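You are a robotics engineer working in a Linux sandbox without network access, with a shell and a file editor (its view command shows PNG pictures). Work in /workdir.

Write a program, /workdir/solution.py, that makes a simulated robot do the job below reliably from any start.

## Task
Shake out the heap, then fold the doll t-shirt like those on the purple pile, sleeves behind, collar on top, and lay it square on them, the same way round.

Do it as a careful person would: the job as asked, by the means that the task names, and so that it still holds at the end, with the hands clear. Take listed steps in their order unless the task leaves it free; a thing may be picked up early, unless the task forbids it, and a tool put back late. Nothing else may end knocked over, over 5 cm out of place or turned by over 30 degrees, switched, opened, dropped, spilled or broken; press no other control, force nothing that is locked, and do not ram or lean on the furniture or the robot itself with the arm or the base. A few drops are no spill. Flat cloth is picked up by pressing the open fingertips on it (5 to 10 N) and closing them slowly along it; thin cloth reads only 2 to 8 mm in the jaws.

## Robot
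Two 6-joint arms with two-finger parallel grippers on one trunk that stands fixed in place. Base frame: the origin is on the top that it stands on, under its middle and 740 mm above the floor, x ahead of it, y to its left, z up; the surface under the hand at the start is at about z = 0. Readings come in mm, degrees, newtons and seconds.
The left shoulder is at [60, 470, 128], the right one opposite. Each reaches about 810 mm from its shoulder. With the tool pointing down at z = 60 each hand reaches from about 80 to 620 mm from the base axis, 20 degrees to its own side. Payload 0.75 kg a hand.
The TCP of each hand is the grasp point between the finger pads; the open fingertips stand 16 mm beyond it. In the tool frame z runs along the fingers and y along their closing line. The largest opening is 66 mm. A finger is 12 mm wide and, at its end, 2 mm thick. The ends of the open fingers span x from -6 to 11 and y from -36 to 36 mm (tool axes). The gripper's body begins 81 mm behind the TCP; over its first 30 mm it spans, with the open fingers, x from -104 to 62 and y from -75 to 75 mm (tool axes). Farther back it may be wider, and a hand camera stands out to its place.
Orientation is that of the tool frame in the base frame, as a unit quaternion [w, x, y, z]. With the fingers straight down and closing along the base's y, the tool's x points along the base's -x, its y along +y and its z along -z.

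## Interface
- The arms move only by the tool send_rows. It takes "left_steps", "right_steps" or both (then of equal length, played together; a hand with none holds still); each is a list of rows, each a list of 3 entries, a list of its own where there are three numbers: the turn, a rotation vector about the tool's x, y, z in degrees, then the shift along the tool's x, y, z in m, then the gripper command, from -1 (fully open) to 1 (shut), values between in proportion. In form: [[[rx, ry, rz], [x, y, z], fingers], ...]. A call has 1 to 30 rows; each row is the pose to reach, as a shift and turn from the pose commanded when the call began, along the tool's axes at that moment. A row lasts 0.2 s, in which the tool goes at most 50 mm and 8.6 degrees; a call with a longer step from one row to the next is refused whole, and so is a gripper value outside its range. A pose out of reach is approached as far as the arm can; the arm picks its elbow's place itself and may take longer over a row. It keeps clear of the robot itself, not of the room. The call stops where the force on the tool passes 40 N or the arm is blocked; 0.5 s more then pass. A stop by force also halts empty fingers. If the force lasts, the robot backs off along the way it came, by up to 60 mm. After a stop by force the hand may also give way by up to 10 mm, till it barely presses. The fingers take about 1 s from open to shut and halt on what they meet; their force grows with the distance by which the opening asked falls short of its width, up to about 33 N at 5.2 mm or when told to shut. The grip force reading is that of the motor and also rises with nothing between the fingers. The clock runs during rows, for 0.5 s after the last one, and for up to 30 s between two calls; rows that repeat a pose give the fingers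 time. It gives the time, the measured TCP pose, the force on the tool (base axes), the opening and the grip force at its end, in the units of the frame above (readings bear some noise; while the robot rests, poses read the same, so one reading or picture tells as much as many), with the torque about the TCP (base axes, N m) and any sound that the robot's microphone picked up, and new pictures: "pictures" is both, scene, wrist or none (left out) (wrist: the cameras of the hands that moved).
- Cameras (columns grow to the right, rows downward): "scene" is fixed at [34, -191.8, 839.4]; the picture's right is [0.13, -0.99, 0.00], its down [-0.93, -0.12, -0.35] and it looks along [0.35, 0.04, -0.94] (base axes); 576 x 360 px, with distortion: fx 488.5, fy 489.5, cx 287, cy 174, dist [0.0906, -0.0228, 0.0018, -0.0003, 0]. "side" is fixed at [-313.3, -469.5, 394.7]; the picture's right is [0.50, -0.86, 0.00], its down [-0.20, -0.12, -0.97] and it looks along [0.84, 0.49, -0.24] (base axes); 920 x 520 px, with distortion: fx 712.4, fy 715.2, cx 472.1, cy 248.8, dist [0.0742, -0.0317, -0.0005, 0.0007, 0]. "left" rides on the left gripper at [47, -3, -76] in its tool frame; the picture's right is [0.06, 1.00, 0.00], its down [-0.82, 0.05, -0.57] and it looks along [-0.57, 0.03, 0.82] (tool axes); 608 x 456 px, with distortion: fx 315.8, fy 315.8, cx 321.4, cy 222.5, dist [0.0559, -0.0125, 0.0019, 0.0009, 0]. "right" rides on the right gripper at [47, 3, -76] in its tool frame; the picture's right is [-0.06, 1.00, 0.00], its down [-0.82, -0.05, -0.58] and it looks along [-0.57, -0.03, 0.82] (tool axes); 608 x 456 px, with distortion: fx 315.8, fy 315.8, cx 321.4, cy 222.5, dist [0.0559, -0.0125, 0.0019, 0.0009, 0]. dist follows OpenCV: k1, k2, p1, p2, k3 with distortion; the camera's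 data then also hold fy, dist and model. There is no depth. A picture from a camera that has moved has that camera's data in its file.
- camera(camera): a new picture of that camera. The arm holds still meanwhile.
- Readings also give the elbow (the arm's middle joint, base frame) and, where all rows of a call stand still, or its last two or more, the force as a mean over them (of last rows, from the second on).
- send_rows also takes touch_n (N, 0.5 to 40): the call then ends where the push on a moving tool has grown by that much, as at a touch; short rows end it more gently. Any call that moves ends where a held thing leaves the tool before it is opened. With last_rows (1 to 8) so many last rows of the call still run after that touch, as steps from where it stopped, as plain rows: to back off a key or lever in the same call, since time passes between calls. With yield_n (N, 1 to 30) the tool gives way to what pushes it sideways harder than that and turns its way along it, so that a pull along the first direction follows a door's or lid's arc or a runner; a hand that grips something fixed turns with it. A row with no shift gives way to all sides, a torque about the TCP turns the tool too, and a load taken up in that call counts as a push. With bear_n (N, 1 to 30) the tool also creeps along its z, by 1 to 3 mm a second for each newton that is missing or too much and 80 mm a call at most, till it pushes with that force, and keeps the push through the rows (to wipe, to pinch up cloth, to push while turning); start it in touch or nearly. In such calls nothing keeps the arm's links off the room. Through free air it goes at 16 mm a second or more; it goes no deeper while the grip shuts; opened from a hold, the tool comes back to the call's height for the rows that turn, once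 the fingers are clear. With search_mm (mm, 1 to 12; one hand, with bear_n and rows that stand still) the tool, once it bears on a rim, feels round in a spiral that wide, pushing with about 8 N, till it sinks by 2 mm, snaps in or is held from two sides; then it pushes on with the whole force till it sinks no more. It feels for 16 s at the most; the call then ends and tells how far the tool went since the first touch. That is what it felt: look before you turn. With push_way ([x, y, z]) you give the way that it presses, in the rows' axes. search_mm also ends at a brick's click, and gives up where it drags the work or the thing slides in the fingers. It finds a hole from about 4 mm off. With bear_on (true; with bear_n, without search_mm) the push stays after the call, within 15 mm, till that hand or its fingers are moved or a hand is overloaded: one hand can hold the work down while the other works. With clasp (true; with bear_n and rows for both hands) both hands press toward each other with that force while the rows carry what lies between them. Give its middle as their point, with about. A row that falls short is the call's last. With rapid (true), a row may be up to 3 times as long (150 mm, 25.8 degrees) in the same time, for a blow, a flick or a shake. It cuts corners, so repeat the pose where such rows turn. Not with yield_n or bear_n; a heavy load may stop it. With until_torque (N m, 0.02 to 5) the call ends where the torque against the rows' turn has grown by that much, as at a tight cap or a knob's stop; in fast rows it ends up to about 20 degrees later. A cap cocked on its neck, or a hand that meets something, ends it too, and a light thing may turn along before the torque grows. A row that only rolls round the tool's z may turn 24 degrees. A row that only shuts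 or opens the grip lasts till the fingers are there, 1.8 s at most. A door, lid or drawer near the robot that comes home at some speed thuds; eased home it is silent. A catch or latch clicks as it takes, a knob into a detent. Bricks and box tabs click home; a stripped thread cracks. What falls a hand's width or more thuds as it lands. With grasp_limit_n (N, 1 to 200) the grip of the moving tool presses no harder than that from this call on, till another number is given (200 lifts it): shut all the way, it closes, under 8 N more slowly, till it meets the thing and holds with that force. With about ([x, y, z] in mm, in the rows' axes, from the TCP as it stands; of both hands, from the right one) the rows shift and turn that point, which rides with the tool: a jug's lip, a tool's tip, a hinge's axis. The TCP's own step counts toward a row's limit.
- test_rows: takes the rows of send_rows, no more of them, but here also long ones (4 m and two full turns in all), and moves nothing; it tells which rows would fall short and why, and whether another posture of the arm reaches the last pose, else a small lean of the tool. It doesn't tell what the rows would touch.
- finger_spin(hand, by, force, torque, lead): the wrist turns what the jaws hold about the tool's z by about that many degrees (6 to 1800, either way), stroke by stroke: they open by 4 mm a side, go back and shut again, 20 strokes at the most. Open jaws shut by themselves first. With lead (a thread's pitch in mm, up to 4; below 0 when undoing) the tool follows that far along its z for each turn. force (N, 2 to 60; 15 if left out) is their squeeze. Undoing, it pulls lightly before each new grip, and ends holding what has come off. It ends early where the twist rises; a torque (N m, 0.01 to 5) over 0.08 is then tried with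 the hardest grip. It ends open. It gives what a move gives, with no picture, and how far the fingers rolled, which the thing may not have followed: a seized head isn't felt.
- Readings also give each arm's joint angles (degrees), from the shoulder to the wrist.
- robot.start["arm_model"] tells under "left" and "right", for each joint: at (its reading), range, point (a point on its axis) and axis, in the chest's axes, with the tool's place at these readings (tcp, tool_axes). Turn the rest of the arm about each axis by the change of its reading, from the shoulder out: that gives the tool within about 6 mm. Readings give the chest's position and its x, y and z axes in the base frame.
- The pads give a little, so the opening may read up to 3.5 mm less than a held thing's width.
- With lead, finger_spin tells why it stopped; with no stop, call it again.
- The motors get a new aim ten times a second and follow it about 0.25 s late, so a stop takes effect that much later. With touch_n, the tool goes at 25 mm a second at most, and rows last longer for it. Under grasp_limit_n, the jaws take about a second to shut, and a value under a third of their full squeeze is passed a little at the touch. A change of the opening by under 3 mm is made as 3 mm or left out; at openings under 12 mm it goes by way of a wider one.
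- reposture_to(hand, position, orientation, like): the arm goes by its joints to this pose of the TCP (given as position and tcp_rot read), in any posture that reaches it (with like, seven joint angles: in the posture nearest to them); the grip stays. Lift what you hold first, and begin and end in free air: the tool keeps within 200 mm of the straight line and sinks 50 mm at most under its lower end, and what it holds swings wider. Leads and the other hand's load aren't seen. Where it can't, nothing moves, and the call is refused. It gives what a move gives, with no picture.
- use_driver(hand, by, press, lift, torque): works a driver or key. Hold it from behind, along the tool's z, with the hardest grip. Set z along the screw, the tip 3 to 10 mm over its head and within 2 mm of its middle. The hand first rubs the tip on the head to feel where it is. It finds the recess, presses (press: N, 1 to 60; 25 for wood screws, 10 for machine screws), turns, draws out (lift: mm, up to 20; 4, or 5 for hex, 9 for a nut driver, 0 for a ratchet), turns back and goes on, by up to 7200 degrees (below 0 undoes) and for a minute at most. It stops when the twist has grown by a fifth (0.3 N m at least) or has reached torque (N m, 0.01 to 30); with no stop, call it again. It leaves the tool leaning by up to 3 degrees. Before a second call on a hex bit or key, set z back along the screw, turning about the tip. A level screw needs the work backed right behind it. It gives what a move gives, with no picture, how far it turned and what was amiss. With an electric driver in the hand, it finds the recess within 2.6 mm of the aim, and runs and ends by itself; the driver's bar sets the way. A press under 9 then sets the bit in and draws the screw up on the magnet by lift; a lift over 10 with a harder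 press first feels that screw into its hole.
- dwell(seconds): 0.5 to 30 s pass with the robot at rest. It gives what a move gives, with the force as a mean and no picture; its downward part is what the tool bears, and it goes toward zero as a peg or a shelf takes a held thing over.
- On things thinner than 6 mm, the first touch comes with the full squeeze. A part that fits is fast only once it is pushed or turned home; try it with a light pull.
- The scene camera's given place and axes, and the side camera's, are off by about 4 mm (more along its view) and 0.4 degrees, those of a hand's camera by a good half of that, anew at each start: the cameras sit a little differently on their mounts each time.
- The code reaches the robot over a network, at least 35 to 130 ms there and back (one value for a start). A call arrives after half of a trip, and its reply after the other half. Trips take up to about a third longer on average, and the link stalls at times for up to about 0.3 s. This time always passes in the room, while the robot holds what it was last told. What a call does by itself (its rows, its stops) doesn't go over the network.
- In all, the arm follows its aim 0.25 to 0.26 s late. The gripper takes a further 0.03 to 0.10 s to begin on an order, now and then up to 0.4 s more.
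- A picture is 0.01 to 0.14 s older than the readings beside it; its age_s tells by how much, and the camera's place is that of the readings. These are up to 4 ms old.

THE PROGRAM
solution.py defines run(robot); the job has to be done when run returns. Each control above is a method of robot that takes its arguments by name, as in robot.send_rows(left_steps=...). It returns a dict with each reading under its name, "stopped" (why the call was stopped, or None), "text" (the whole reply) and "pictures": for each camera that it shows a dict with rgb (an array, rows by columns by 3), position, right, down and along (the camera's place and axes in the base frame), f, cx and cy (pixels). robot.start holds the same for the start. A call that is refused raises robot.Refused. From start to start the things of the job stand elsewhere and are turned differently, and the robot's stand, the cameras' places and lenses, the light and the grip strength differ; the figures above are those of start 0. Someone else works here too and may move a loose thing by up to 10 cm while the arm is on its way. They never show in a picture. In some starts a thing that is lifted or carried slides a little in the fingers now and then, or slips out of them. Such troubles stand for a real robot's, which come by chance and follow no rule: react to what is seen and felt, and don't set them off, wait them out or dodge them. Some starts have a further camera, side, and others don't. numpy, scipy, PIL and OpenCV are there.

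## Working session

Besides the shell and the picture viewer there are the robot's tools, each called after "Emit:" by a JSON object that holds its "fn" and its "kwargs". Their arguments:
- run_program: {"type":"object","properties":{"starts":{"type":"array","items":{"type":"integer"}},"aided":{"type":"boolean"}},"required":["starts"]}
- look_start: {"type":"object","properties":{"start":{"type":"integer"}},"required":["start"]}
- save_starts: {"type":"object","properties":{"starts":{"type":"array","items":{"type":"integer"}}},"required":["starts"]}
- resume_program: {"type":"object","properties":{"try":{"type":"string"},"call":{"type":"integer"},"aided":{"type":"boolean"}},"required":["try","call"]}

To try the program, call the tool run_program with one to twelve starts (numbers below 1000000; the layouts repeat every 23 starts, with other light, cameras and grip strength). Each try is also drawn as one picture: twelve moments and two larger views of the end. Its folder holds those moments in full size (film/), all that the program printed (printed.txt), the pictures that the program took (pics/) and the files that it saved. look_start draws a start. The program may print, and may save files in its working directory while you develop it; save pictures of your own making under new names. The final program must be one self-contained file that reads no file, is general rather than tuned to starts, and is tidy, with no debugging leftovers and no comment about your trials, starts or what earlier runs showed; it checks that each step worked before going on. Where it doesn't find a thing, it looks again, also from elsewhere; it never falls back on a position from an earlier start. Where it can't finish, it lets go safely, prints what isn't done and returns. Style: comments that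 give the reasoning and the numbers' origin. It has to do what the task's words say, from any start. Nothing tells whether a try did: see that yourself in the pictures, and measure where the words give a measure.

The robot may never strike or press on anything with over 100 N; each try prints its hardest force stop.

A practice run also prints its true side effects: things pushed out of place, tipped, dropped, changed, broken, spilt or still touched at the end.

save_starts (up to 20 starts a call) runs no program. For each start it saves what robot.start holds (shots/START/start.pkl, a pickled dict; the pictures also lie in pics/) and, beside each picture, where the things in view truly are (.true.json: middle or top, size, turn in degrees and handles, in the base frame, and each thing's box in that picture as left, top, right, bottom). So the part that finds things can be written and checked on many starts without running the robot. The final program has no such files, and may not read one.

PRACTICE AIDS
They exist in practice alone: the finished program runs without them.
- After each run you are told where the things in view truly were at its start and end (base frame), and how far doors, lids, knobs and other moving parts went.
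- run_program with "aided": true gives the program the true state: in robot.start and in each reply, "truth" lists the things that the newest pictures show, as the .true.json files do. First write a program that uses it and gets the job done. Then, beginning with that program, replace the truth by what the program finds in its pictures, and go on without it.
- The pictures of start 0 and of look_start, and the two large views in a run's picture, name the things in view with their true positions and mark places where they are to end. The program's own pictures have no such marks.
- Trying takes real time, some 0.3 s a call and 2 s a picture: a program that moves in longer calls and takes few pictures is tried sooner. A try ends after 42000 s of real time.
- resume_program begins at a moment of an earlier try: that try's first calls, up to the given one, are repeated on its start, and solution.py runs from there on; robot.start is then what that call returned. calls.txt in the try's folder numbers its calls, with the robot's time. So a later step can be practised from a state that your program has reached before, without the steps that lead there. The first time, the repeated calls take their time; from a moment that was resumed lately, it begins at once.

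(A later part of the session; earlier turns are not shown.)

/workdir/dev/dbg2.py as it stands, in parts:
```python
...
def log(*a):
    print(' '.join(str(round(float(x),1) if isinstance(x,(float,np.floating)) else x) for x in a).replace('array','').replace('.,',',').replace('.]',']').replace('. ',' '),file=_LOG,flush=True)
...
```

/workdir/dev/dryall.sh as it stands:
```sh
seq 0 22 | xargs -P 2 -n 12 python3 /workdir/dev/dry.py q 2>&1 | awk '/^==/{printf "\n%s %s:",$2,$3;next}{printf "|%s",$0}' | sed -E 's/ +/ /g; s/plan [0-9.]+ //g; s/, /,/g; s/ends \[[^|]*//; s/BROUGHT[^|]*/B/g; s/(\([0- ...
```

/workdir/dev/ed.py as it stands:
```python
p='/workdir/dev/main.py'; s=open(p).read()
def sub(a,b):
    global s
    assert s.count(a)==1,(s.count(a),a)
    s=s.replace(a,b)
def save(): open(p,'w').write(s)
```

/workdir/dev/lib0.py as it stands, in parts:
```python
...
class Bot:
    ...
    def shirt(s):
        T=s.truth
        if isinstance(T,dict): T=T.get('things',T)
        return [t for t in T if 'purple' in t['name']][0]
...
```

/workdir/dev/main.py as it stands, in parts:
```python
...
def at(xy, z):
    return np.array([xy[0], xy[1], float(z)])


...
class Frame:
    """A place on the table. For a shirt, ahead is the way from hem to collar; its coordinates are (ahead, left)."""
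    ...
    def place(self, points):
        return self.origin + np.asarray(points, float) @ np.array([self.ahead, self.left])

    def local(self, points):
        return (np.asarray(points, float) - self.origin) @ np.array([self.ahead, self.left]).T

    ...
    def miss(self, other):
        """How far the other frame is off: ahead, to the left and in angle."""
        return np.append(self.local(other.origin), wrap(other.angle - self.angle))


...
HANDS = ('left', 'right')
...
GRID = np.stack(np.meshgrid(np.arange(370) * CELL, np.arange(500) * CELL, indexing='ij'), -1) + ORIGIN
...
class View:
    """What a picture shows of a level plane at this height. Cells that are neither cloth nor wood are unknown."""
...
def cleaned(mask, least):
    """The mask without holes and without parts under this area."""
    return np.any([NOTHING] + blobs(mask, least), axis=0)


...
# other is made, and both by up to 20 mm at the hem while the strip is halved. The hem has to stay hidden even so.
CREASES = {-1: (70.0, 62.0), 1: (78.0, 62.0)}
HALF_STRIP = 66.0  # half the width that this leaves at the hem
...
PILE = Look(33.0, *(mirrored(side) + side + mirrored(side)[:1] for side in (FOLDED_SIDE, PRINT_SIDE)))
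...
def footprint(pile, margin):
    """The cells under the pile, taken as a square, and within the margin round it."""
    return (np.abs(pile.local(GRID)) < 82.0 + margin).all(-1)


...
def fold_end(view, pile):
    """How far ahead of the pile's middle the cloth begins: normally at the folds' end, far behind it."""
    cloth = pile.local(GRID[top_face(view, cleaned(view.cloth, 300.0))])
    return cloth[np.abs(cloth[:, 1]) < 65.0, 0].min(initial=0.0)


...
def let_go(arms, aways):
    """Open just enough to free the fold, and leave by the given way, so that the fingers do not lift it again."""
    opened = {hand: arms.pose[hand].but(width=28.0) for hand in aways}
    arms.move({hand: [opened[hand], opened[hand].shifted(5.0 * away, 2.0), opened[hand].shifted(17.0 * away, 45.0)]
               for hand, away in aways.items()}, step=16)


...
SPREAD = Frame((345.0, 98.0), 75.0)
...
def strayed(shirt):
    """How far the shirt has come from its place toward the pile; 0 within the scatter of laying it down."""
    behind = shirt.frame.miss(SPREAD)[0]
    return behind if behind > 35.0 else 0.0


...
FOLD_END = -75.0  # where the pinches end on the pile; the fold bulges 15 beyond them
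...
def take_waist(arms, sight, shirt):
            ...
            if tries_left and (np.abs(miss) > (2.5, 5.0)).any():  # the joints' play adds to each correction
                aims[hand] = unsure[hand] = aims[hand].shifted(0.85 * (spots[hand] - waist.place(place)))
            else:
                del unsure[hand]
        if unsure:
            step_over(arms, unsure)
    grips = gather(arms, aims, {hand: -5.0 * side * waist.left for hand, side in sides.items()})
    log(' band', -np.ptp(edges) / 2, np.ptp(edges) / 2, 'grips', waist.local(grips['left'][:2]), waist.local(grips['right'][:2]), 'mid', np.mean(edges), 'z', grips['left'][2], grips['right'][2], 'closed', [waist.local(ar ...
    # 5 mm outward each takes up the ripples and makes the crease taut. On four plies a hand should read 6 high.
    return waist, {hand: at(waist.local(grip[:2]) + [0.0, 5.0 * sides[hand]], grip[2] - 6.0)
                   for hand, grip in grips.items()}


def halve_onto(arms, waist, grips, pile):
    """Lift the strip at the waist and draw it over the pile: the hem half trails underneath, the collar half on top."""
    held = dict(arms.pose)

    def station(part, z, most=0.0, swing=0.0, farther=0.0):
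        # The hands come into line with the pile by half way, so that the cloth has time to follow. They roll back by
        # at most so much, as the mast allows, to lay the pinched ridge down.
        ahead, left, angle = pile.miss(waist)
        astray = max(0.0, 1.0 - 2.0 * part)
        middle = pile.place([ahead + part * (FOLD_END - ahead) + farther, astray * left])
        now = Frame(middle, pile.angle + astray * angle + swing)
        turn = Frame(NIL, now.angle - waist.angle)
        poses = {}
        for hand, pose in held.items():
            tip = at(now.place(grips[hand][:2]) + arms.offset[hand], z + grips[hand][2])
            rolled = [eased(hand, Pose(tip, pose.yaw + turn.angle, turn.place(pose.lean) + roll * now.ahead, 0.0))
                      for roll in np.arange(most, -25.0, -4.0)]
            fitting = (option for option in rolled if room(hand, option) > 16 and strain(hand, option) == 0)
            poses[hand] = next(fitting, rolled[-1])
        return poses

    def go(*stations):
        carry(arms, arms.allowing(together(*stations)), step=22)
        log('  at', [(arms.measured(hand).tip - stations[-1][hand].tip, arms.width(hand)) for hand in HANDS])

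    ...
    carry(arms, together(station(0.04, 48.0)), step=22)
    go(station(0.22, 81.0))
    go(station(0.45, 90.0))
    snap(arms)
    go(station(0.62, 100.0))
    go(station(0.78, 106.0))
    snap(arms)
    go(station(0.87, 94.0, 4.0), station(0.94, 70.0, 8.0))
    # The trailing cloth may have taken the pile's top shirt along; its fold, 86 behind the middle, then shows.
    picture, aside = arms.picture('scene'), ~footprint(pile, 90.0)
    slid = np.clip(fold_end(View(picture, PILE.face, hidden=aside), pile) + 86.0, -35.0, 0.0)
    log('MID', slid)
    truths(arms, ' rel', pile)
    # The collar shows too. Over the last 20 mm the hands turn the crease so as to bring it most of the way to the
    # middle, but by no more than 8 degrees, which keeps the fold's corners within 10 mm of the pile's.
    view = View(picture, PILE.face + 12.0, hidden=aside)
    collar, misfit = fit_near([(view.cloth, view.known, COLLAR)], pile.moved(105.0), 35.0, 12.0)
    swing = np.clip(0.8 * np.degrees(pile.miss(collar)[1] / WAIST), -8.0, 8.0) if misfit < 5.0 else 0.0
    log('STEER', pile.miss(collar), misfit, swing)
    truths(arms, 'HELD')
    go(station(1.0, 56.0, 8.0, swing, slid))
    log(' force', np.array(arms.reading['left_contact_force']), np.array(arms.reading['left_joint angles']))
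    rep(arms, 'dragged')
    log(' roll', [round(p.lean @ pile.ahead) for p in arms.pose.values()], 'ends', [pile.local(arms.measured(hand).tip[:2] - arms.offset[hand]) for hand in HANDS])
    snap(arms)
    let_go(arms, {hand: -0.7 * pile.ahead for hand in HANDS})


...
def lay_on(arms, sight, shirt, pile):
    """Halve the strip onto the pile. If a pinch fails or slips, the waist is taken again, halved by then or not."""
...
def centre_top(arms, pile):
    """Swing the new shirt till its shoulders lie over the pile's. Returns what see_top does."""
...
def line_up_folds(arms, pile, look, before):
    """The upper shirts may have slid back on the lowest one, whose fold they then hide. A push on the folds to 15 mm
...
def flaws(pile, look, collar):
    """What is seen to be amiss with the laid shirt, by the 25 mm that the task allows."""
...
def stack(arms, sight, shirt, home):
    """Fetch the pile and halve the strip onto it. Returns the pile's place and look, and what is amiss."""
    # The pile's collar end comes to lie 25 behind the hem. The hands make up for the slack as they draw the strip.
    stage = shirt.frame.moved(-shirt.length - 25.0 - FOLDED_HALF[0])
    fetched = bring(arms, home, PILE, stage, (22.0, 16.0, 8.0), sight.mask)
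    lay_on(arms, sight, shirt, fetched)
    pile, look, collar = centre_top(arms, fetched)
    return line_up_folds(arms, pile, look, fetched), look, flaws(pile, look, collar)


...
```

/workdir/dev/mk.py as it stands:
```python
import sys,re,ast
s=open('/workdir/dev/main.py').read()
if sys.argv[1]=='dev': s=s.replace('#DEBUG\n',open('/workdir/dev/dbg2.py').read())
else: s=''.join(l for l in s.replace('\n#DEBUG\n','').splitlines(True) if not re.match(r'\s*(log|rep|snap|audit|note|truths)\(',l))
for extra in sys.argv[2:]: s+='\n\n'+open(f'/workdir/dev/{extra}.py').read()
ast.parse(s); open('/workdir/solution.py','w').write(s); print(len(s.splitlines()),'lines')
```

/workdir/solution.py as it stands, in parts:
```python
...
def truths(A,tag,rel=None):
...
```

```bash
cd /workdir; cat > dev/bias3.py <<'E'
import sys,glob,re,ast,numpy as np
n=lambda s:[float(x) for x in re.findall(r'-?\d+\.?\d*',s)]
R=[]
for run in sys.argv[1:]:
  for d in sorted(glob.glob(f'/workdir/runs/{run}_start*')):
    L=open(d+'/log.txt').read().split('\n')
    m=[i for i,l in enumerate(L) if l.startswith('MID')]
    if not m or 'true rel' not in L[m[-1]+1]: continue
    pre=n([l for l in L[:m[-1]] if 'true rel' in l][-1])[:3]
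    for i,l in enumerate(L):
        if l.startswith('TOP') and L[i+1].startswith("LAID {"):
            top=n(l); t=ast.literal_eval(L[i+1][5:]); ang=np.radians(top[-1]); Rm=np.array([[np.cos(ang),np.sin(ang)],[-np.sin(ang),np.cos(ang)]]); loc=lambda q:(np.array(q)[...,:2]-top[-3:-1])@Rm.T
            c=np.array(sorted(loc(t['corners']).tolist(),key=lambda q:(q[0]>0,q[1]))); nk=loc(t['neck'])-pre[:2]
            R.append([int(run),int(d.split('start')[1]),top[0],top[1],top[2],top[3]*10,nk[0],nk[1],c[2:,1].mean()-pre[1],c[:2,1].mean()-pre[1],nk[1]-top[1]])
R=np.array(R); print('run n seenA seenL seenT mis | neckA neckL shMid foldMid err (camera offset removed by the pile)')
for r in R[np.argsort(R[:,7])]: print(' '.join('%4.0f'%x for x in r))
print(R.mean(0).round(1),R.std(0).round(1))
E
python3 dev/bias3.py 047 056 061; ls -d runs/*/pics 2>/dev/null | wc -l
```

```text
run n seenA seenL seenT mis | neckA neckL shMid foldMid err (camera offset removed by the pile)
  56  134   82  -17   -3   32   82  -21  -19  -10   -4
  56  307   83  -12   -1   27   80  -20   -9    2   -8
  47  222  102   -4   -1   38   85  -20  -18    0  -16
  47  134   94  -36  -10   37   82  -19  -23   -4   17
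  61   21   91  -14   -3   25   80  -18  -13    2   -4
  56   13   83  -15   -4   33   86  -18    4   -0   -3
  61  320   88  -13    0   20   79  -15  -15   -3   -2
  47   15   88   -1    2   23   89  -13  -11   -5  -12
  56  256   98    1    0   39   89  -13  -10    3  -14
  47  222  102   -4   -1   34   86  -13  -11   -2   -9
  47  153   85   -2    0   19   76  -12   -6   -1  -10
  56  307   84  -10   -1   25   82  -12   -5    0   -2
  61  322   81  -50  -20   70   86  -11  -23    5   39
  47  159   93    6    4   25   82  -11   -8    5  -17
  61  314   90  -10   -2   31   81  -10   -5   -3   -0
  61  321   97    9    4   32   89  -10  -10   -1  -19
  47  205   89   -6    0   23   83  -10    1   -2   -4
  56  300   86   -6   -2   28   79  -10   -6    6   -4
  56   10   87    2    3   22   83  -10   -9   -1  -12
  61   21   91  -11   -3   20   83   -8   -4    2    3
  61  312   93   -1   -1   18   82   -8  -12    2   -7
  61  316   87    4    3   32   81   -7   -5   -0  -11
  56   17   90    7    2   37   83   -7    1    6  -14
  47  240   83    5    2   19   75   -6   -8    1  -11
  56  134   89  -21   -6   38   87   -6   -6  -10   15
  47  134   96   14    7   26   85   -6  -11   -4  -20
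  47  228   84    4    2   25   77   -5   -6   -0   -9
  61  252   83   -1    5   19   85   -5   -2  -11   -4
  47  252   95   -5    0   23   84   -5  -13   -4    0
  61  314   94   -7   -1   27   85   -4    2   -3    3
  56   13   85   11    5   28   88   -4   14   -1  -15
  56  255   91   -6   -1   28   82   -3    5    3    3
  61  319   90   -2    3   34   77   -2    6    1    0
  61  303   84    0    5   25   81   -1   -2    6   -1
  61  320   88   -1    3   19   82   -1   -5   -3   -0
  47  256  107    0   -3   15   95   -1  -10    3   -1
  56  256   97   12    3   36   92   -1   -2    4  -13
  56  300   85   11    3   25   76   -1   -2    6  -12
  56  309   86    6    2   27   76   -1   -6    1   -7
  56  302   83   -3    0   31   77   -1    5    8    2
  47  255   88    8    3   27   82    1    4   -2   -7
  61  321   94   12    4   25   85    2    1    1  -10
  61  303   85   -0    4   24   83    3    3    5    3
  61  256   94    5    0   18   91    3   -8    3   -2
  47  252   97   -1    1   17   86    4   -6   -5    5
  47  256  108    6   -2   17   96    4  -10    3   -2
  47  205   92   11    7   25   87    5   16   -4   -6
  56  303   82    4    3   28   79   10    6    4    6
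  61  313   99   10    1   24   89   13   -2   11    3
  56  303   83   -0    0   30   78   18   12    5   18
[ 54.8 227.1  90.1  -2.2   0.3  27.4  83.3  -5.7  -4.7   0.4  -3.5] [  5.7 101.5   6.5  11.8   4.3   8.7   4.9   8.3   8.4   4.4  10.2]
0
```

```bash
cd /workdir; cat > dev/steer.py <<'E'
import sys,glob,re,ast,numpy as np
n=lambda s:[float(x) for x in re.findall(r'-?\d+\.?\d*',s)]
R=[]
def fr(o,a):
    a=np.radians(a); M=np.array([[np.cos(a),np.sin(a)],[-np.sin(a),np.cos(a)]]); return (lambda q:(np.array(q)[...,:2]-o)@M.T),(lambda q:np.array(q)[...,:2]@M+o)
for run in sys.argv[1:]:
  for d in sorted(glob.glob(f'/workdir/runs/{run}_start*')):
    L=open(d+'/log.txt').read().split('\n')
    m=[i for i,l in enumerate(L) if l.startswith('MID')]
    if not m or 'true rel' not in L[m[-1]+1]: continue
    m=m[-1]; pre=n([l for l in L[:m] if 'true rel' in l][-1])[:3]; P=n([l for l in L[:m] if l.startswith('PILE [')][-1])
    loc,_=fr(np.array(P[:2]),P[2]); st=n(L[m+2]); h=L[m+3]
    if not h.startswith('HELD pile'): continue
    _,pl=fr(np.array(n(h)[:2]),n(h)[2]); nk=loc(pl(eval(h[h.index(' neck ')+6:h.index(' centre')])[0]))-pre[:2]
    la=[l for l in L[m:] if l.startswith('LAID')]
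    if not la: continue
    l=la[0]
    if l.startswith('LAID {'): t=ast.literal_eval(l[5:]); n2=loc(t['neck'])-pre[:2]; c=loc(t['corners'])-pre[:2]
    else:
        _,pl=fr(np.array(n(l)[:2]),n(l)[2]); n2=loc(pl(eval(l[l.index(' neck ')+6:l.index(' centre')])[0]))-pre[:2]; c=loc(pl(eval(l[l.index('corners ')+8:l.index(' oc')])))-pre[:2]
    c=np.array(sorted(c.tolist(),key=lambda q:(q[0]>0,q[1])))
    R.append([int(run),int(d.split('start')[1]),st[1],st[3],st[4],nk[1],n2[1],c[2:,1].mean(),c[:2,1].mean()])
R=np.array(R); np.set_printoptions(precision=2,suppress=True,linewidth=200); print(len(R),'seen mis swing trueHeld trueLaid shMid foldMid'); print(R[:,2:].mean(0),R[:,2:].std(0))
e=R[:,5]-R[:,2]; print('true-seen',np.median(e),e.std())
for name,cols in (('true,swing',[5,4]),('seen',[2])):
    X=np.c_[R[:,cols],np.ones(len(R))]
    for t in (6,7):
        w=np.linalg.lstsq(X,R[:,t],rcond=None)[0]; print(name,t,w,(R[:,t]-X@w).std())
E
python3 dev/steer.py 041 042 045 046 047 056 061
```

```text
Traceback (most recent call last):
  File "/workdir/dev/steer.py", line 8, in <module>
    L=open(d+'/log.txt').read().split('\n')
      ~~~~^^^^^^^^^^^^^^
FileNotFoundError: [Errno 2] No such file or directory: '/workdir/runs/042_start214/log.txt'
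```

```bash
cd /workdir; sed -i "s|    L=open(d+'/log.txt').read().split('\\\\n')|    if not glob.glob(d+'/log.txt'): continue\n&|" dev/steer.py; python3 dev/steer.py 041 042 045 046 047 056 061
```

```text
81 seen mis swing trueHeld trueLaid shMid foldMid
[ -9.84   3.29   2.4  -10.9   -7.88  -6.64  -0.6 ] [16.48  0.73  3.91 16.23 10.18 10.44  8.29]
true-seen -1.3625211719978338 8.360145510893716
true,swing 6 [ 0.92  1.89 -2.38] 3.9200112803136644
true,swing 7 [ 0.87  2.55 -3.24] 7.165113568450818
seen 6 [ 0.34 -4.53] 8.49704205117963
seen 7 [ 0.14 -5.22] 10.166327638752925
```

```bash
cd /workdir; cat > dev/foldang.py <<'E'
import sys,glob,re,ast,numpy as np
n=lambda s:[float(x) for x in re.findall(r'-?\d+\.?\d*',s)]
R=[]
for run in sys.argv[1:]:
  for d in sorted(glob.glob(f'/workdir/runs/{run}_start*/log.txt')):
    L=open(d).read().split('\n')
    try:
        l=[l for l in L if l.startswith('END pile')][0]; st=n([l for l in L if l.startswith('STEER')][-1]); sw=abs(n([l for l in L if l.startswith('OVER')][-1])[0])>=7
        h=[l for l in L if l.startswith('HELD pile')][-1]; b=n([l for l in L if l.startswith(' band')][-1])
    except IndexError: continue
    g=lambda l,a,b:np.array(eval(l[l.index(a)+len(a):l.index(b)]))
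    c=np.array(sorted(g(l,'corners ',' oc').tolist(),key=lambda q:(q[0]>0,q[1]))); oc=g(l,' oc ',' neck'); nk=g(l,' neck ',' centre')[0]
    ang=lambda r,l:np.degrees(np.arctan2(r[0]-l[0],l[1]-r[1])); mid=c[:2,:2].mean(0)
    ho=g(h,' oc ',' neck'); hn=g(h,' neck ',' centre')[0]
    R.append([st[1],st[4],sw,ang(c[0],c[1]),ang(c[2],c[3]),np.degrees(np.arctan2(nk[1]-mid[1],nk[0]-mid[0])),np.degrees(np.arctan2(oc[:2,1].mean()-mid[1],oc[:2,0].mean()-mid[0])),hn[1],ho[:2,1].mean(),np.degrees(np.arctan2(b[4]-b[2],b[3]-b[5]))])
R=np.array(R); np.set_printoptions(precision=1,suppress=True,linewidth=200)
print(len(R),'steerSeen swing swungTop | foldAng shoulderAng neckAng hemAng | heldNeck heldHem pinchAng'); print(R.mean(0)); print(np.median(R,0)); print(R.std(0)); 
np.set_printoptions(precision=2); print(np.corrcoef(R.T))
E
python3 dev/foldang.py 041 042 045 046 047 056 061
```

```text
79 steerSeen swing swungTop | foldAng shoulderAng neckAng hemAng | heldNeck heldHem pinchAng
[-10.    2.4   0.4  -0.8   1.5  -0.2   0.7 -11.6  -4.9  -3.8]
[-12.    3.    0.   -0.8   1.   -0.2   0.  -12.   -4.5  -3.8]
[16.6  3.9  0.5  4.2  4.8  3.8  6.5 14.7 12.6  1.5]
[[ 1.   -0.99 -0.1  -0.54 -0.4  -0.04 -0.49  0.88  0.16 -0.03]
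 [-0.99  1.    0.1   0.52  0.38  0.03  0.49 -0.87 -0.16  0.04]
 [-0.1   0.1   1.   -0.03 -0.13 -0.06 -0.02 -0.27 -0.2  -0.12]
 [-0.54  0.52 -0.03  1.    0.71  0.61  0.79 -0.33  0.31  0.18]
 [-0.4   0.38 -0.13  0.71  1.    0.59  0.62 -0.23  0.22  0.19]
 [-0.04  0.03 -0.06  0.61  0.59  1.    0.46  0.2   0.14  0.28]
 [-0.49  0.49 -0.02  0.79  0.62  0.46  1.   -0.34  0.63  0.18]
 [ 0.88 -0.87 -0.27 -0.33 -0.23  0.2  -0.34  1.    0.31  0.11]
 [ 0.16 -0.16 -0.2   0.31  0.22  0.14  0.63  0.31  1.    0.17]
 [-0.03  0.04 -0.12  0.18  0.19  0.28  0.18  0.11  0.17  1.  ]]
```

```bash
cd /workdir; cat > /tmp/e63.py <<'E'
exec(open('/workdir/dev/ed.py').read())
sub("CREASES = {-1: (70.0, 62.0), 1: (78.0, 62.0)}","CREASES = {-1: (68.0, 64.0), 1: (78.0, 62.0)}")
sub('''    """How far the shirt has come from its place toward the pile; 0 within the scatter of laying it down."""
    behind = shirt.frame.miss(SPREAD)[0]
    return behind if behind > 35.0 else 0.0
''','''    """How far the shirt is to be drawn back from the pile, with 20 mm for slip; 0 within the scatter of laying it."""
    behind = shirt.frame.miss(SPREAD)[0]
    return behind + 20.0 if behind > 35.0 else 0.0
''')
sub('''    # 5 mm outward each takes up the ripples and makes the crease taut. On four plies a hand should read 6 high.
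    return waist, {hand: at(waist.local(grip[:2]) + [0.0, 5.0 * sides[hand]], grip[2] - 6.0)
                   for hand, grip in grips.items()}
''','''    # The gathered cloth is in the hands' middles now. 5 mm outward each takes up the ripples and makes the crease taut.
    # On four plies a hand should read 6 high.
    return waist, {hand: at(waist.local(grip[:2]) + sides[hand] * np.array([-3.3, 5.0]), grip[2] - 6.0)
                   for hand, grip in grips.items()}
''')
sub('''def halve_onto(arms, waist, grips, pile):
    """Lift the strip at the waist and draw it over the pile: the hem half trails underneath, the collar half on top."""
    held = dict(arms.pose)

    def station(part, z, most=0.0, swing=0.0, farther=0.0):
''','''def taken_along(view, pile):
    """Where the pile's top shirt lies, which the trailing cloth may have slid back by up to 45 mm.

    Its fold, 86 behind its middle, shows behind the hands, and after 15 mm so does the whole width of its print. The
    cloth leads its collar, 150 from there, so a print that is off to one side means that it has turned about that.
    """
    slid = np.clip(fold_end(view, pile) + 86.0, -45.0, 0.0)
    mark = pile.local(GRID[cleaned(view.orange, 150.0)])
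    across = mark[mark[:, 0] < -80.0, 1]
    aside = (across.min() + across.max()) / 2 if slid < -15.0 and len(across) and np.ptp(across) > 80.0 else 0.0
    log('MID', slid, 'print', *((across.min(), across.max()) if len(across) else ()), 'aside', aside)
    return Frame(pile.place([slid, 0.57 * aside]), pile.angle - np.degrees(aside / 150.0))


def halve_onto(arms, waist, grips, pile):
    """Lift the strip at the waist and draw it over the pile: the hem half trails underneath, the collar half on top.

    Returns where it is laid.
    """
    held = dict(arms.pose)

    def station(part, z, most=0.0, swing=0.0, goal=pile):
''')
sub('''        ahead, left, angle = pile.miss(waist)
        astray = max(0.0, 1.0 - 2.0 * part)
        middle = pile.place([ahead + part * (FOLD_END - ahead) + farther, astray * left])
        now = Frame(middle, pile.angle + astray * angle + swing)
''','''        ahead, left, angle = goal.miss(waist)
        astray = max(0.0, 1.0 - 2.0 * part)
        now = Frame(goal.place([ahead + part * (FOLD_END - ahead), astray * left]), goal.angle + astray * angle + swing)
''')
sub('''    # The trailing cloth may have taken the pile's top shirt along; its fold, 86 behind the middle, then shows.
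    picture, aside = arms.picture('scene'), ~footprint(pile, 90.0)
    slid = np.clip(fold_end(View(picture, PILE.face, hidden=aside), pile) + 86.0, -35.0, 0.0)
    log('MID', slid)
    truths(arms, ' rel', pile)
    # The collar shows too. Over the last 20 mm the hands turn the crease so as to bring it most of the way to the
    # middle, but by no more than 8 degrees, which keeps the fold's corners within 10 mm of the pile's.
''','''    picture, aside = arms.picture('scene'), ~footprint(pile, 90.0)
    goal = taken_along(View(picture, PILE.face, hidden=aside), pile)
    truths(arms, ' rel', pile)
    # The collar shows too. Over the last 20 mm the hands turn the crease so as to bring it about half way to the
    # middle, but by no more than 8 degrees, which keeps the fold's corners within 10 mm of the pile's.
''')
sub("go(station(1.0, 56.0, 8.0, swing, slid))","go(station(1.0, 56.0, 8.0, swing, goal))")
sub('''    let_go(arms, {hand: -0.7 * pile.ahead for hand in HANDS})
''','''    let_go(arms, {hand: -0.7 * goal.ahead for hand in HANDS})
    return goal
''')
sub('''    lay_on(arms, sight, shirt, fetched)
    pile, look, collar = centre_top(arms, fetched)
    return line_up_folds(arms, pile, look, fetched), look, flaws(pile, look, collar)
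''','''    pile, look, collar = centre_top(arms, lay_on(arms, sight, shirt, fetched))
    amiss, pile = flaws(pile, look, collar), line_up_folds(arms, pile, look, fetched)
    if amiss:  # it may take a second swing, or what stood out was the lowest shirt
        pile, look, collar = centre_top(arms, pile)
        amiss = flaws(pile, look, collar)
    return pile, look, amiss
''')
save()
E
python3 /tmp/e63.py; python3 dev/mk.py final; awk 'length>120' solution.py; python3 dev/mk.py dev;  sh dev/dryall.sh | sed 's/|NEAR[^|]*//g' | cut -c1-130 | head -8; sed -n '/^def see_top/,/^# ------/p' dev/main.py
```

```text
1362 lines
1452 lines
|The shirt lies folded on the pile.
12 224:|(1,293,18)|B|roll 8,8 |(3,192,-28)|(3,112,8)|B|The shirt lies folded on the pile.
13 212:|(1,192,28)|(1,173,-35)|B|roll 4,8 |(3,363,2)|B|The shirt lies folded on the pile.
14 233:|(2,136,20)|(1,220,35)|B|roll 6,8 |(0,82,6)|(3,326,-65)|B|The shirt lies folded on the pile.
15 211:|(1,181,28)|B|roll 4,8 |(3,177,-27)|B|The shirt lies folded on the pile.
16 228:|(2,115,26)|(1,223,30)|B|roll 8,8 |(0,82,6)|(3,327,-61)|B|The shirt lies folded on the pile.
17 230:|(1,175,46)|(1,56,-11)|B|roll 8,8 |(3,224,-33)|B|The shirt lies folded on the pile.
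18 232:|(2,82,6)|(1,252,14)|B|roll 7,8 |(3,82,12)|(3,190,-31)|B|The shirt lies folded on the pile.
def see_top(arms, pile):
    """The pile with the new shirt on it: its frame, the look by which it is followed from now on, and the top collar.

    The collar is None where it does not show as it should.
    """
    aside = ~footprint(pile, 90.0)
    for view in pile_views(arms, STACK_FACE, pile, aside):
        fill_in(arms, view, pile.place(mirrored(FOLDED_SIDE) + FOLDED_SIDE), aside)
        things, marks = purple_things(view), prints(view.orange)
        if things and marks:
            break
    else:
        raise Halt('the folded shirt is not to be seen')
    pile = pile.moved(np.clip(fold_end(view, pile) + 95.0, -60.0, 15.0))  # the round folds show 95 behind the middle
    lines = []
    for mask in (top_face(view, things[0]), marks[0]):
        corners = cv2.approxPolyDP(pile.local(outline(mask)).astype(np.float32), 3.0, True)[:, 0]
        corners = corners[::1 if cv2.contourArea(corners, oriented=True) > 0 else -1]
        lines.append(np.vstack([corners, corners[:1]]))
    # The print tells the top collar from the pile's, whose points may show up to 20 mm beyond it.
    for beyond in (0.0, 10.0, 20.0):
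        parts = [(things[0], view.known, COLLAR), (marks[0], view.known, np.array(CHEST) - [beyond, 0.0])]
        points, misfit = fit_near(parts, pile.moved(90.0), 42.0, 18.0)
        if misfit < 4.0:
            break
    # The collar lies 13 mm lower than the packet's face, and so a little farther from the camera than it shows.
    parallax = (points.origin - view.camera[:2]) * 13.0 / (view.camera[2] - STACK_FACE)
    collar = Frame(points.origin + parallax, points.angle).moved(-beyond)
    log('TOP', pile.miss(collar), misfit, lines[0].min(0), lines[0].max(0), 'in', pile.origin, pile.angle)
    truths(arms, 'LAID')
    snap(arms)
    return pile, Look(STACK_FACE, *lines), collar if misfit < 5.0 else None


# ---------------------------------------------------------------- pinching, carrying and letting go
```

```bash
cd /workdir; python3 dev/mk.py dev; cp dev/main.py dev/main_062.py
```

```text
1452 lines
```

Emit:
{"fn": "run_program", "kwargs": {"starts": [322,313,321,222,256,303,312,21,252,319,134,13], "aided": true}}

```text
start 322: the program ran to its end; ended at 274 s after 137 calls; force stops 0; side effects: none; picture: runs/062_start322/film.png
truly, at the start (base frame, mm): purple doll t-shirt middle [400.0, -124.0, 21.0], its own corners (two of the hem, then the upper outer ends) [[365.0, -219.0, 2.0], [409.0, -189.0, 21.0], [513.0, -172.0, 3.0], [336.0, -48.0, 1.0]], the middle of its top edge [491.0, -126.0, 8.0], 26% lying open; blue eye middle [314.0, 353.0, 64.0], turned -90.0 degrees; blue eye middle [314.0, 317.0, 64.0], turned -90.0 degrees; folded doll t-shirt middle [313.0, -485.0, 30.0], turned -68.0 degrees; folded doll t-shirt middle [319.0, -473.0, 10.0], turned -70.0 degrees; leaflet middle [589.0, 335.0, 133.0],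 turned -90.0 degrees; scrap tray middle [235.0, 200.0, 11.0], turned -86.0 degrees
truly, at the end (base frame, mm): purple doll t-shirt middle [310.0, -484.0, 52.0], its own corners (two of the hem, then the upper outer ends) [[366.0, -429.0, 45.0], [372.0, -502.0, 50.0], [339.0, -428.0, 50.0], [343.0, -490.0, 49.0]], the middle of its top edge [390.0, -445.0, 27.0], 29% lying open; blue eye middle [314.0, 353.0, 64.0], turned -90.0 degrees; blue eye middle [314.0, 317.0, 64.0], turned -90.0 degrees; scrap tray middle [235.0, 200.0, 11.0], turned -86.0 degrees; leaflet middle [589.0, 335.0, 133.0], turned -90.0 degrees; folded doll t-shirt middle [297.0, -477.0, 30.0], turned -73.0 degrees; folded doll t-shirt middle [300.0, -470.0, 10.0], turned -72.0 degrees
The shirt lies folded on the pile.

start 313: the program ran to its end; ended at 259 s after 134 calls; force stops 0; side effects: none; picture: runs/062_start313/film.png
truly, at the start (base frame, mm): purple doll t-shirt middle [361.0, -126.0, 21.0], its own corners (two of the hem, then the upper outer ends) [[334.0, -223.0, 2.0], [375.0, -190.0, 21.0], [477.0, -165.0, 3.0], [291.0, -55.0, 1.0]], the middle of its top edge [452.0, -121.0, 8.0], 27% lying open; scrap tray middle [235.0, 200.0, 11.0], turned -86.0 degrees; folded doll t-shirt middle [405.0, -473.0, 30.0], turned -120.0 degrees; folded doll t-shirt middle [413.0, -474.0, 10.0], turned -123.0 degrees
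truly, at the end (base frame, mm): purple doll t-shirt middle [401.0, -465.0, 52.0], its own corners (two of the hem, then the upper outer ends) [[483.0, -464.0, 46.0], [430.0, -519.0, 49.0], [408.0, -481.0, 53.0], [451.0, -472.0, 45.0]], the middle of its top edge [482.0, -511.0, 42.0], 30% lying open; scrap tray middle [235.0, 200.0, 11.0], turned -86.0 degrees; leaflet middle [589.0, 335.0, 133.0], turned -90.0 degrees; folded doll t-shirt middle [409.0, -465.0, 30.0], turned -119.0 degrees; folded doll t-shirt middle [402.0, -468.0, 10.0], turned -117.0 degrees
The shirt lies folded on the pile.

start 321: the program ran to its end; ended at 296 s after 151 calls; force stops 0; side effects: none; picture: runs/062_start321/film.png
truly, at the start (base frame, mm): purple doll t-shirt middle [342.0, -105.0, 21.0], its own corners (two of the hem, then the upper outer ends) [[256.0, -156.0, 2.0], [309.0, -160.0, 21.0], [400.0, -213.0, 3.0], [342.0, -5.0, 1.0]], the middle of its top edge [412.0, -164.0, 8.0], 26% lying open; blue eye middle [314.0, 353.0, 64.0], turned -90.0 degrees; folded doll t-shirt middle [307.0, -406.0, 30.0], turned -66.0 degrees; blue eye middle [314.0, 317.0, 64.0], turned -90.0 degrees; folded doll t-shirt middle [313.0, -394.0, 10.0], turned -69.0 degrees; leaflet middle [589.0, 335.0, 133.0], turned -90.0 degrees; scrap tray middle [235.0, 200.0, 11.0], turned -86.0 degrees
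truly, at the end (base frame, mm): purple doll t-shirt middle [294.0, -411.0, 52.0], its own corners (two of the hem, then the upper outer ends) [[358.0, -373.0, 44.0], [351.0, -453.0, 49.0], [317.0, -425.0, 62.0], [318.0, -394.0, 45.0]], the middle of its top edge [380.0, -374.0, 42.0], 29% lying open; blue eye middle [314.0, 353.0, 64.0], turned -90.0 degrees; blue eye middle [314.0, 317.0, 64.0], turned -90.0 degrees; scrap tray middle [235.0, 200.0, 11.0], turned -86.0 degrees; leaflet middle [589.0, 335.0, 133.0], turned -90.0 degrees; folded doll t-shirt middle [311.0, -399.0, 30.0], turned -71.0 degrees; folded doll t-shirt middle [308.0, -397.0, 10.0], turned -73.0 degrees
The shirt lies folded on the pile.

start 222: the program ran to its end; ended at 244 s after 127 calls; force stops 0; side effects: none; picture: runs/062_start222/film.png
truly, at the start (base frame, mm): purple doll t-shirt middle [316.0, -135.0, 21.0], its own corners (two of the hem, then the upper outer ends) [[288.0, -232.0, 2.0], [329.0, -199.0, 21.0], [432.0, -175.0, 3.0], [247.0, -63.0, 1.0]], the middle of its top edge [407.0, -130.0, 8.0], 27% lying open; folded doll t-shirt middle [336.0, -401.0, 30.0], turned -83.0 degrees; blue eye middle [314.0, 353.0, 64.0], turned -90.0 degrees; folded doll t-shirt middle [346.0, -393.0, 10.0], turned -86.0 degrees; blue eye middle [314.0, 317.0, 64.0], turned -90.0 degrees; leaflet middle [589.0, 335.0, 133.0], turned -90.0 degrees; scrap tray middle [235.0, 200.0, 11.0], turned -86.0 degrees
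truly, at the end (base frame, mm): purple doll t-shirt middle [319.0, -406.0, 54.0], its own corners (two of the hem, then the upper outer ends) [[386.0, -399.0, 53.0], [392.0, -440.0, 48.0], [348.0, -444.0, 63.0], [359.0, -411.0, 54.0]], the middle of its top edge [411.0, -395.0, 42.0], 27% lying open; blue eye middle [314.0, 353.0, 64.0], turned -90.0 degrees; blue eye middle [314.0, 317.0, 64.0], turned -90.0 degrees; scrap tray middle [235.0, 200.0, 11.0], turned -86.0 degrees; leaflet middle [589.0, 335.0, 133.0], turned -90.0 degrees; folded doll t-shirt middle [332.0, -399.0, 30.0], turned -81.0 degrees; folded doll t-shirt middle [333.0, -396.0, 10.0], turned -82.0 degrees
The shirt lies folded on the pile.

start 256: the program ran to its end; ended at 274 s after 135 calls; force stops 0; side effects: none; picture: runs/062_start256/film.png
truly, at the start (base frame, mm): purple doll t-shirt middle [383.0, -135.0, 21.0], its own corners (two of the hem, then the upper outer ends) [[299.0, -189.0, 2.0], [351.0, -192.0, 21.0], [444.0, -242.0, 3.0], [380.0, -35.0, 1.0]], the middle of its top edge [455.0, -192.0, 8.0], 27% lying open; folded doll t-shirt middle [301.0, -444.0, 30.0], turned -82.0 degrees; folded doll t-shirt middle [310.0, -436.0, 10.0], turned -85.0 degrees; scrap tray middle [235.0, 200.0, 11.0], turned -86.0 degrees
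truly, at the end (base frame, mm): purple doll t-shirt middle [296.0, -446.0, 52.0], its own corners (two of the hem, then the upper outer ends) [[359.0, -419.0, 49.0], [353.0, -489.0, 50.0], [344.0, -440.0, 45.0], [333.0, -483.0, 57.0]], the middle of its top edge [389.0, -425.0, 42.0], 31% lying open; blue eye middle [314.0, 317.0, 64.0], turned -90.0 degrees; scrap tray middle [235.0, 200.0, 11.0], turned -86.0 degrees; leaflet middle [589.0, 335.0, 133.0], turned -90.0 degrees; folded doll t-shirt middle [313.0, -441.0, 30.0], turned -80.0 degrees; folded doll t-shirt middle [319.0, -433.0, 10.0], turned -86.0 degrees
The shirt lies folded on the pile.

start 303: the program ran to its end; ended at 322 s after 175 calls; force stops 0; side effects: none; picture: runs/062_start303/film.png
truly, at the start (base frame, mm): purple doll t-shirt middle [297.0, -161.0, 21.0], its own corners (two of the hem, then the upper outer ends) [[255.0, -252.0, 2.0], [301.0, -226.0, 21.0], [406.0, -218.0, 3.0], [240.0, -79.0, 1.0]], the middle of its top edge [388.0, -170.0, 8.0], 26% lying open; scrap tray middle [235.0, 200.0, 11.0], turned -86.0 degrees; folded doll t-shirt middle [339.0, -481.0, 30.0], turned -104.0 degrees; folded doll t-shirt middle [348.0, -487.0, 10.0], turned -107.0 degrees; blue eye middle [314.0, 317.0, 64.0], turned -90.0 degrees; eye clamp middle [301.0, 335.0, 58.0], turned -90.0 degrees; blue eye middle [314.0, 353.0, 64.0], turned -90.0 degrees
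truly, at the end (base frame, mm): purple doll t-shirt middle [329.0, -489.0, 50.0], its own corners (two of the hem, then the upper outer ends) [[409.0, -477.0, 50.0], [379.0, -547.0, 48.0], [396.0, -480.0, 50.0], [351.0, -525.0, 52.0]], the middle of its top edge [421.0, -499.0, 42.0], 31% lying open; blue eye middle [314.0, 353.0, 64.0], turned -90.0 degrees; eye clamp middle [301.0, 335.0, 58.0], turned -90.0 degrees; blue eye middle [314.0, 317.0, 64.0], turned -90.0 degrees; scrap tray middle [235.0, 200.0, 11.0], turned -86.0 degrees; leaflet middle [589.0, 335.0, 133.0], turned -90.0 degrees; folded doll t-shirt middle [348.0, -479.0, 30.0], turned -103.0 degrees; folded doll t-shirt middle [346.0, -490.0, 10.0], turned -103.0 degrees
The shirt lies folded on the pile.

start 312: the program ran to its end; ended at 252 s after 132 calls; force stops 0; side effects: none; picture: runs/062_start312/film.png
truly, at the start (base frame, mm): purple doll t-shirt middle [307.0, -136.0, 21.0], its own corners (two of the hem, then the upper outer ends) [[258.0, -223.0, 2.0], [306.0, -201.0, 21.0], [411.0, -202.0, 3.0], [257.0, -50.0, 1.0]], the middle of its top edge [397.0, -153.0, 8.0], 26% lying open; scrap tray middle [235.0, 200.0, 11.0], turned -86.0 degrees; folded doll t-shirt middle [430.0, -455.0, 30.0], turned -65.0 degrees; folded doll t-shirt middle [436.0, -443.0, 10.0], turned -67.0 degrees
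truly, at the end (base frame, mm): purple doll t-shirt middle [408.0, -464.0, 52.0], its own corners (two of the hem, then the upper outer ends) [[461.0, -423.0, 48.0], [476.0, -459.0, 48.0], [423.0, -402.0, 50.0], [466.0, -474.0, 58.0]], the middle of its top edge [494.0, -424.0, 43.0], 28% lying open; blue eye middle [314.0, 317.0, 64.0], turned -90.0 degrees; scrap tray middle [235.0, 200.0, 11.0], turned -86.0 degrees; leaflet middle [589.0, 335.0, 133.0], turned -90.0 degrees; folded doll t-shirt middle [421.0, -459.0, 30.0], turned -61.0 degrees; folded doll t-shirt middle [418.0, -457.0, 10.0], turned -64.0 degrees
The shirt lies folded on the pile.

start 21: the program ran to its end; ended at 242 s after 131 calls; force stops 0; side effects: none; picture: runs/062_start21/film.png
truly, at the start (base frame, mm): purple doll t-shirt middle [416.0, -178.0, 21.0], its own corners (two of the hem, then the upper outer ends) [[342.0, -246.0, 2.0], [394.0, -240.0, 21.0], [494.0, -273.0, 3.0], [395.0, -81.0, 1.0]], the middle of its top edge [496.0, -222.0, 8.0], 27% lying open; folded doll t-shirt middle [393.0, -377.0, 30.0], turned -109.0 degrees; scrap tray middle [285.0, 200.0, 11.0], turned -86.0 degrees; folded doll t-shirt middle [401.0, -383.0, 10.0], turned -112.0 degrees; blue eye middle [364.0, 317.0, 64.0], turned -90.0 degrees; blue eye middle [364.0, 353.0, 64.0], turned -90.0 degrees
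truly, at the end (base frame, mm): purple doll t-shirt middle [386.0, -378.0, 53.0], its own corners (two of the hem, then the upper outer ends) [[465.0, -368.0, 46.0], [440.0, -413.0, 49.0], [438.0, -359.0, 49.0], [409.0, -416.0, 52.0]], the middle of its top edge [477.0, -406.0, 42.0], 28% lying open; blue eye middle [364.0, 353.0, 64.0], turned -90.0 degrees; blue eye middle [364.0, 317.0, 64.0], turned -90.0 degrees; scrap tray middle [285.0, 200.0, 11.0], turned -86.0 degrees; leaflet middle [639.0, 335.0, 133.0], turned -90.0 degrees; folded doll t-shirt middle [397.0, -375.0, 30.0], turned -107.0 degrees; folded doll t-shirt middle [393.0, -383.0, 10.0], turned -107.0 degrees
The shirt lies folded on the pile.

start 252: the program ran to its end; ended at 291 s after 145 calls; force stops 0; side effects: none; picture: runs/062_start252/film.png
truly, at the start (base frame, mm): purple doll t-shirt middle [342.0, -105.0, 21.0], its own corners (two of the hem, then the upper outer ends) [[256.0, -156.0, 2.0], [309.0, -160.0, 21.0], [400.0, -213.0, 3.0], [342.0, -5.0, 1.0]], the middle of its top edge [412.0, -164.0, 8.0], 26% lying open; scrap tray middle [235.0, 200.0, 11.0], turned -86.0 degrees; folded doll t-shirt middle [307.0, -406.0, 30.0], turned -66.0 degrees; folded doll t-shirt middle [313.0, -394.0, 10.0], turned -69.0 degrees
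truly, at the end (base frame, mm): purple doll t-shirt middle [303.0, -422.0, 51.0], its own corners (two of the hem, then the upper outer ends) [[355.0, -371.0, 52.0], [369.0, -438.0, 49.0], [334.0, -380.0, 48.0], [348.0, -436.0, 53.0]], the middle of its top edge [390.0, -382.0, 42.0], 31% lying open; scrap tray middle [235.0, 200.0, 11.0], turned -86.0 degrees; leaflet middle [589.0, 335.0, 133.0], turned -90.0 degrees; folded doll t-shirt middle [310.0, -408.0, 30.0], turned -71.0 degrees; folded doll t-shirt middle [310.0, -403.0, 10.0], turned -70.0 degrees
The shirt lies folded on the pile.

start 319: the program ran to its end; ended at 283 s after 151 calls; force stops 0; side effects: none; picture: runs/062_start319/film.png
truly, at the start (base frame, mm): purple doll t-shirt middle [371.0, -115.0, 21.0], its own corners (two of the hem, then the upper outer ends) [[328.0, -205.0, 2.0], [374.0, -180.0, 21.0], [479.0, -174.0, 3.0], [316.0, -32.0, 1.0]], the middle of its top edge [462.0, -126.0, 8.0], 27% lying open; blue eye middle [314.0, 353.0, 64.0], turned -90.0 degrees; blue eye middle [314.0, 317.0, 64.0], turned -90.0 degrees; leaflet middle [589.0, 335.0, 133.0], turned -90.0 degrees; folded doll t-shirt middle [371.0, -375.0, 30.0], turned -110.0 degrees; folded doll t-shirt middle [379.0, -380.0, 10.0], turned -113.0 degrees; scrap tray middle [235.0, 200.0, 11.0], turned -86.0 degrees
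truly, at the end (base frame, mm): purple doll t-shirt middle [367.0, -369.0, 51.0], its own corners (two of the hem, then the upper outer ends) [[440.0, -361.0, 49.0], [422.0, -410.0, 51.0], [418.0, -348.0, 50.0], [396.0, -414.0, 55.0]], the middle of its top edge [453.0, -410.0, 42.0], 30% lying open; blue eye middle [314.0, 353.0, 64.0], turned -90.0 degrees; blue eye middle [314.0, 317.0, 64.0], turned -90.0 degrees; scrap tray middle [235.0, 200.0, 11.0], turned -86.0 degrees; leaflet middle [589.0, 335.0, 133.0], turned -90.0 degrees; folded doll t-shirt middle [386.0, -376.0, 30.0], turned -114.0 degrees; folded doll t-shirt middle [374.0, -378.0, 10.0], turned -109.0 degrees
The shirt lies folded on the pile.

start 134: the program ran to its end; ended at 286 s after 137 calls; force stops 0; side effects: none; picture: runs/062_start134/film.png
truly, at the start (base frame, mm): purple doll t-shirt middle [358.0, -210.0, 21.0], its own corners (two of the hem, then the upper outer ends) [[308.0, -297.0, 2.0], [356.0, -275.0, 21.0], [462.0, -276.0, 3.0], [309.0, -123.0, 1.0]], the middle of its top edge [448.0, -227.0, 8.0], 27% lying open; blue eye middle [314.0, 353.0, 64.0], turned -90.0 degrees; blue eye middle [314.0, 317.0, 64.0], turned -90.0 degrees; leaflet middle [589.0, 335.0, 133.0], turned -90.0 degrees; scrap tray middle [235.0, 200.0, 11.0], turned -86.0 degrees; folded doll t-shirt middle [444.0, -480.0, 30.0], turned -62.0 degrees; folded doll t-shirt middle [449.0, -470.0, 10.0], turned -65.0 degrees
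truly, at the end (base frame, mm): purple doll t-shirt middle [422.0, -479.0, 53.0], its own corners (two of the hem, then the upper outer ends) [[464.0, -421.0, 45.0], [494.0, -498.0, 46.0], [456.0, -429.0, 50.0], [465.0, -488.0, 50.0]], the middle of its top edge [511.0, -438.0, 43.0], 30% lying open; blue eye middle [314.0, 353.0, 64.0], turned -90.0 degrees; blue eye middle [314.0, 317.0, 64.0], turned -90.0 degrees; scrap tray middle [235.0, 200.0, 11.0], turned -86.0 degrees; leaflet middle [589.0, 335.0, 133.0], turned -90.0 degrees; folded doll t-shirt middle [429.0, -473.0, 30.0], turned -66.0 degrees; folded doll t-shirt middle [431.0, -469.0, 10.0], turned -67.0 degrees
The shirt lies folded on the pile.

start 13: the program ran to its end; ended at 234 s after 120 calls; force stops 0; side effects: none; picture: runs/062_start13/film.png
truly, at the start (base frame, mm): purple doll t-shirt middle [307.0, -136.0, 21.0], its own corners (two of the hem, then the upper outer ends) [[258.0, -223.0, 2.0], [306.0, -201.0, 21.0], [411.0, -202.0, 3.0], [257.0, -50.0, 1.0]], the middle of its top edge [397.0, -153.0, 8.0], 26% lying open; blue eye middle [314.0, 353.0, 64.0], turned -90.0 degrees; folded doll t-shirt middle [430.0, -455.0, 30.0], turned -65.0 degrees; blue eye middle [314.0, 317.0, 64.0], turned -90.0 degrees; folded doll t-shirt middle [436.0, -443.0, 10.0], turned -67.0 degrees; leaflet middle [589.0, 335.0, 133.0], turned -90.0 degrees; scrap tray middle [235.0, 200.0, 11.0], turned -86.0 degrees
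truly, at the end (base frame, mm): purple doll t-shirt middle [409.0, -461.0, 53.0], its own corners (two of the hem, then the upper outer ends) [[474.0, -429.0, 53.0], [484.0, -463.0, 50.0], [421.0, -475.0, 60.0], [441.0, -450.0, 45.0]], the middle of its top edge [494.0, -428.0, 43.0], 28% lying open; blue eye middle [314.0, 353.0, 64.0], turned -90.0 degrees; blue eye middle [314.0, 317.0, 64.0], turned -90.0 degrees; scrap tray middle [235.0, 200.0, 11.0], turned -86.0 degrees; leaflet middle [589.0, 335.0, 133.0], turned -90.0 degrees; folded doll t-shirt middle [414.0, -455.0, 30.0], turned -69.0 degrees; folded doll t-shirt middle [412.0, -451.0, 10.0], turned -67.0 degrees
The shirt lies folded on the pile.
```

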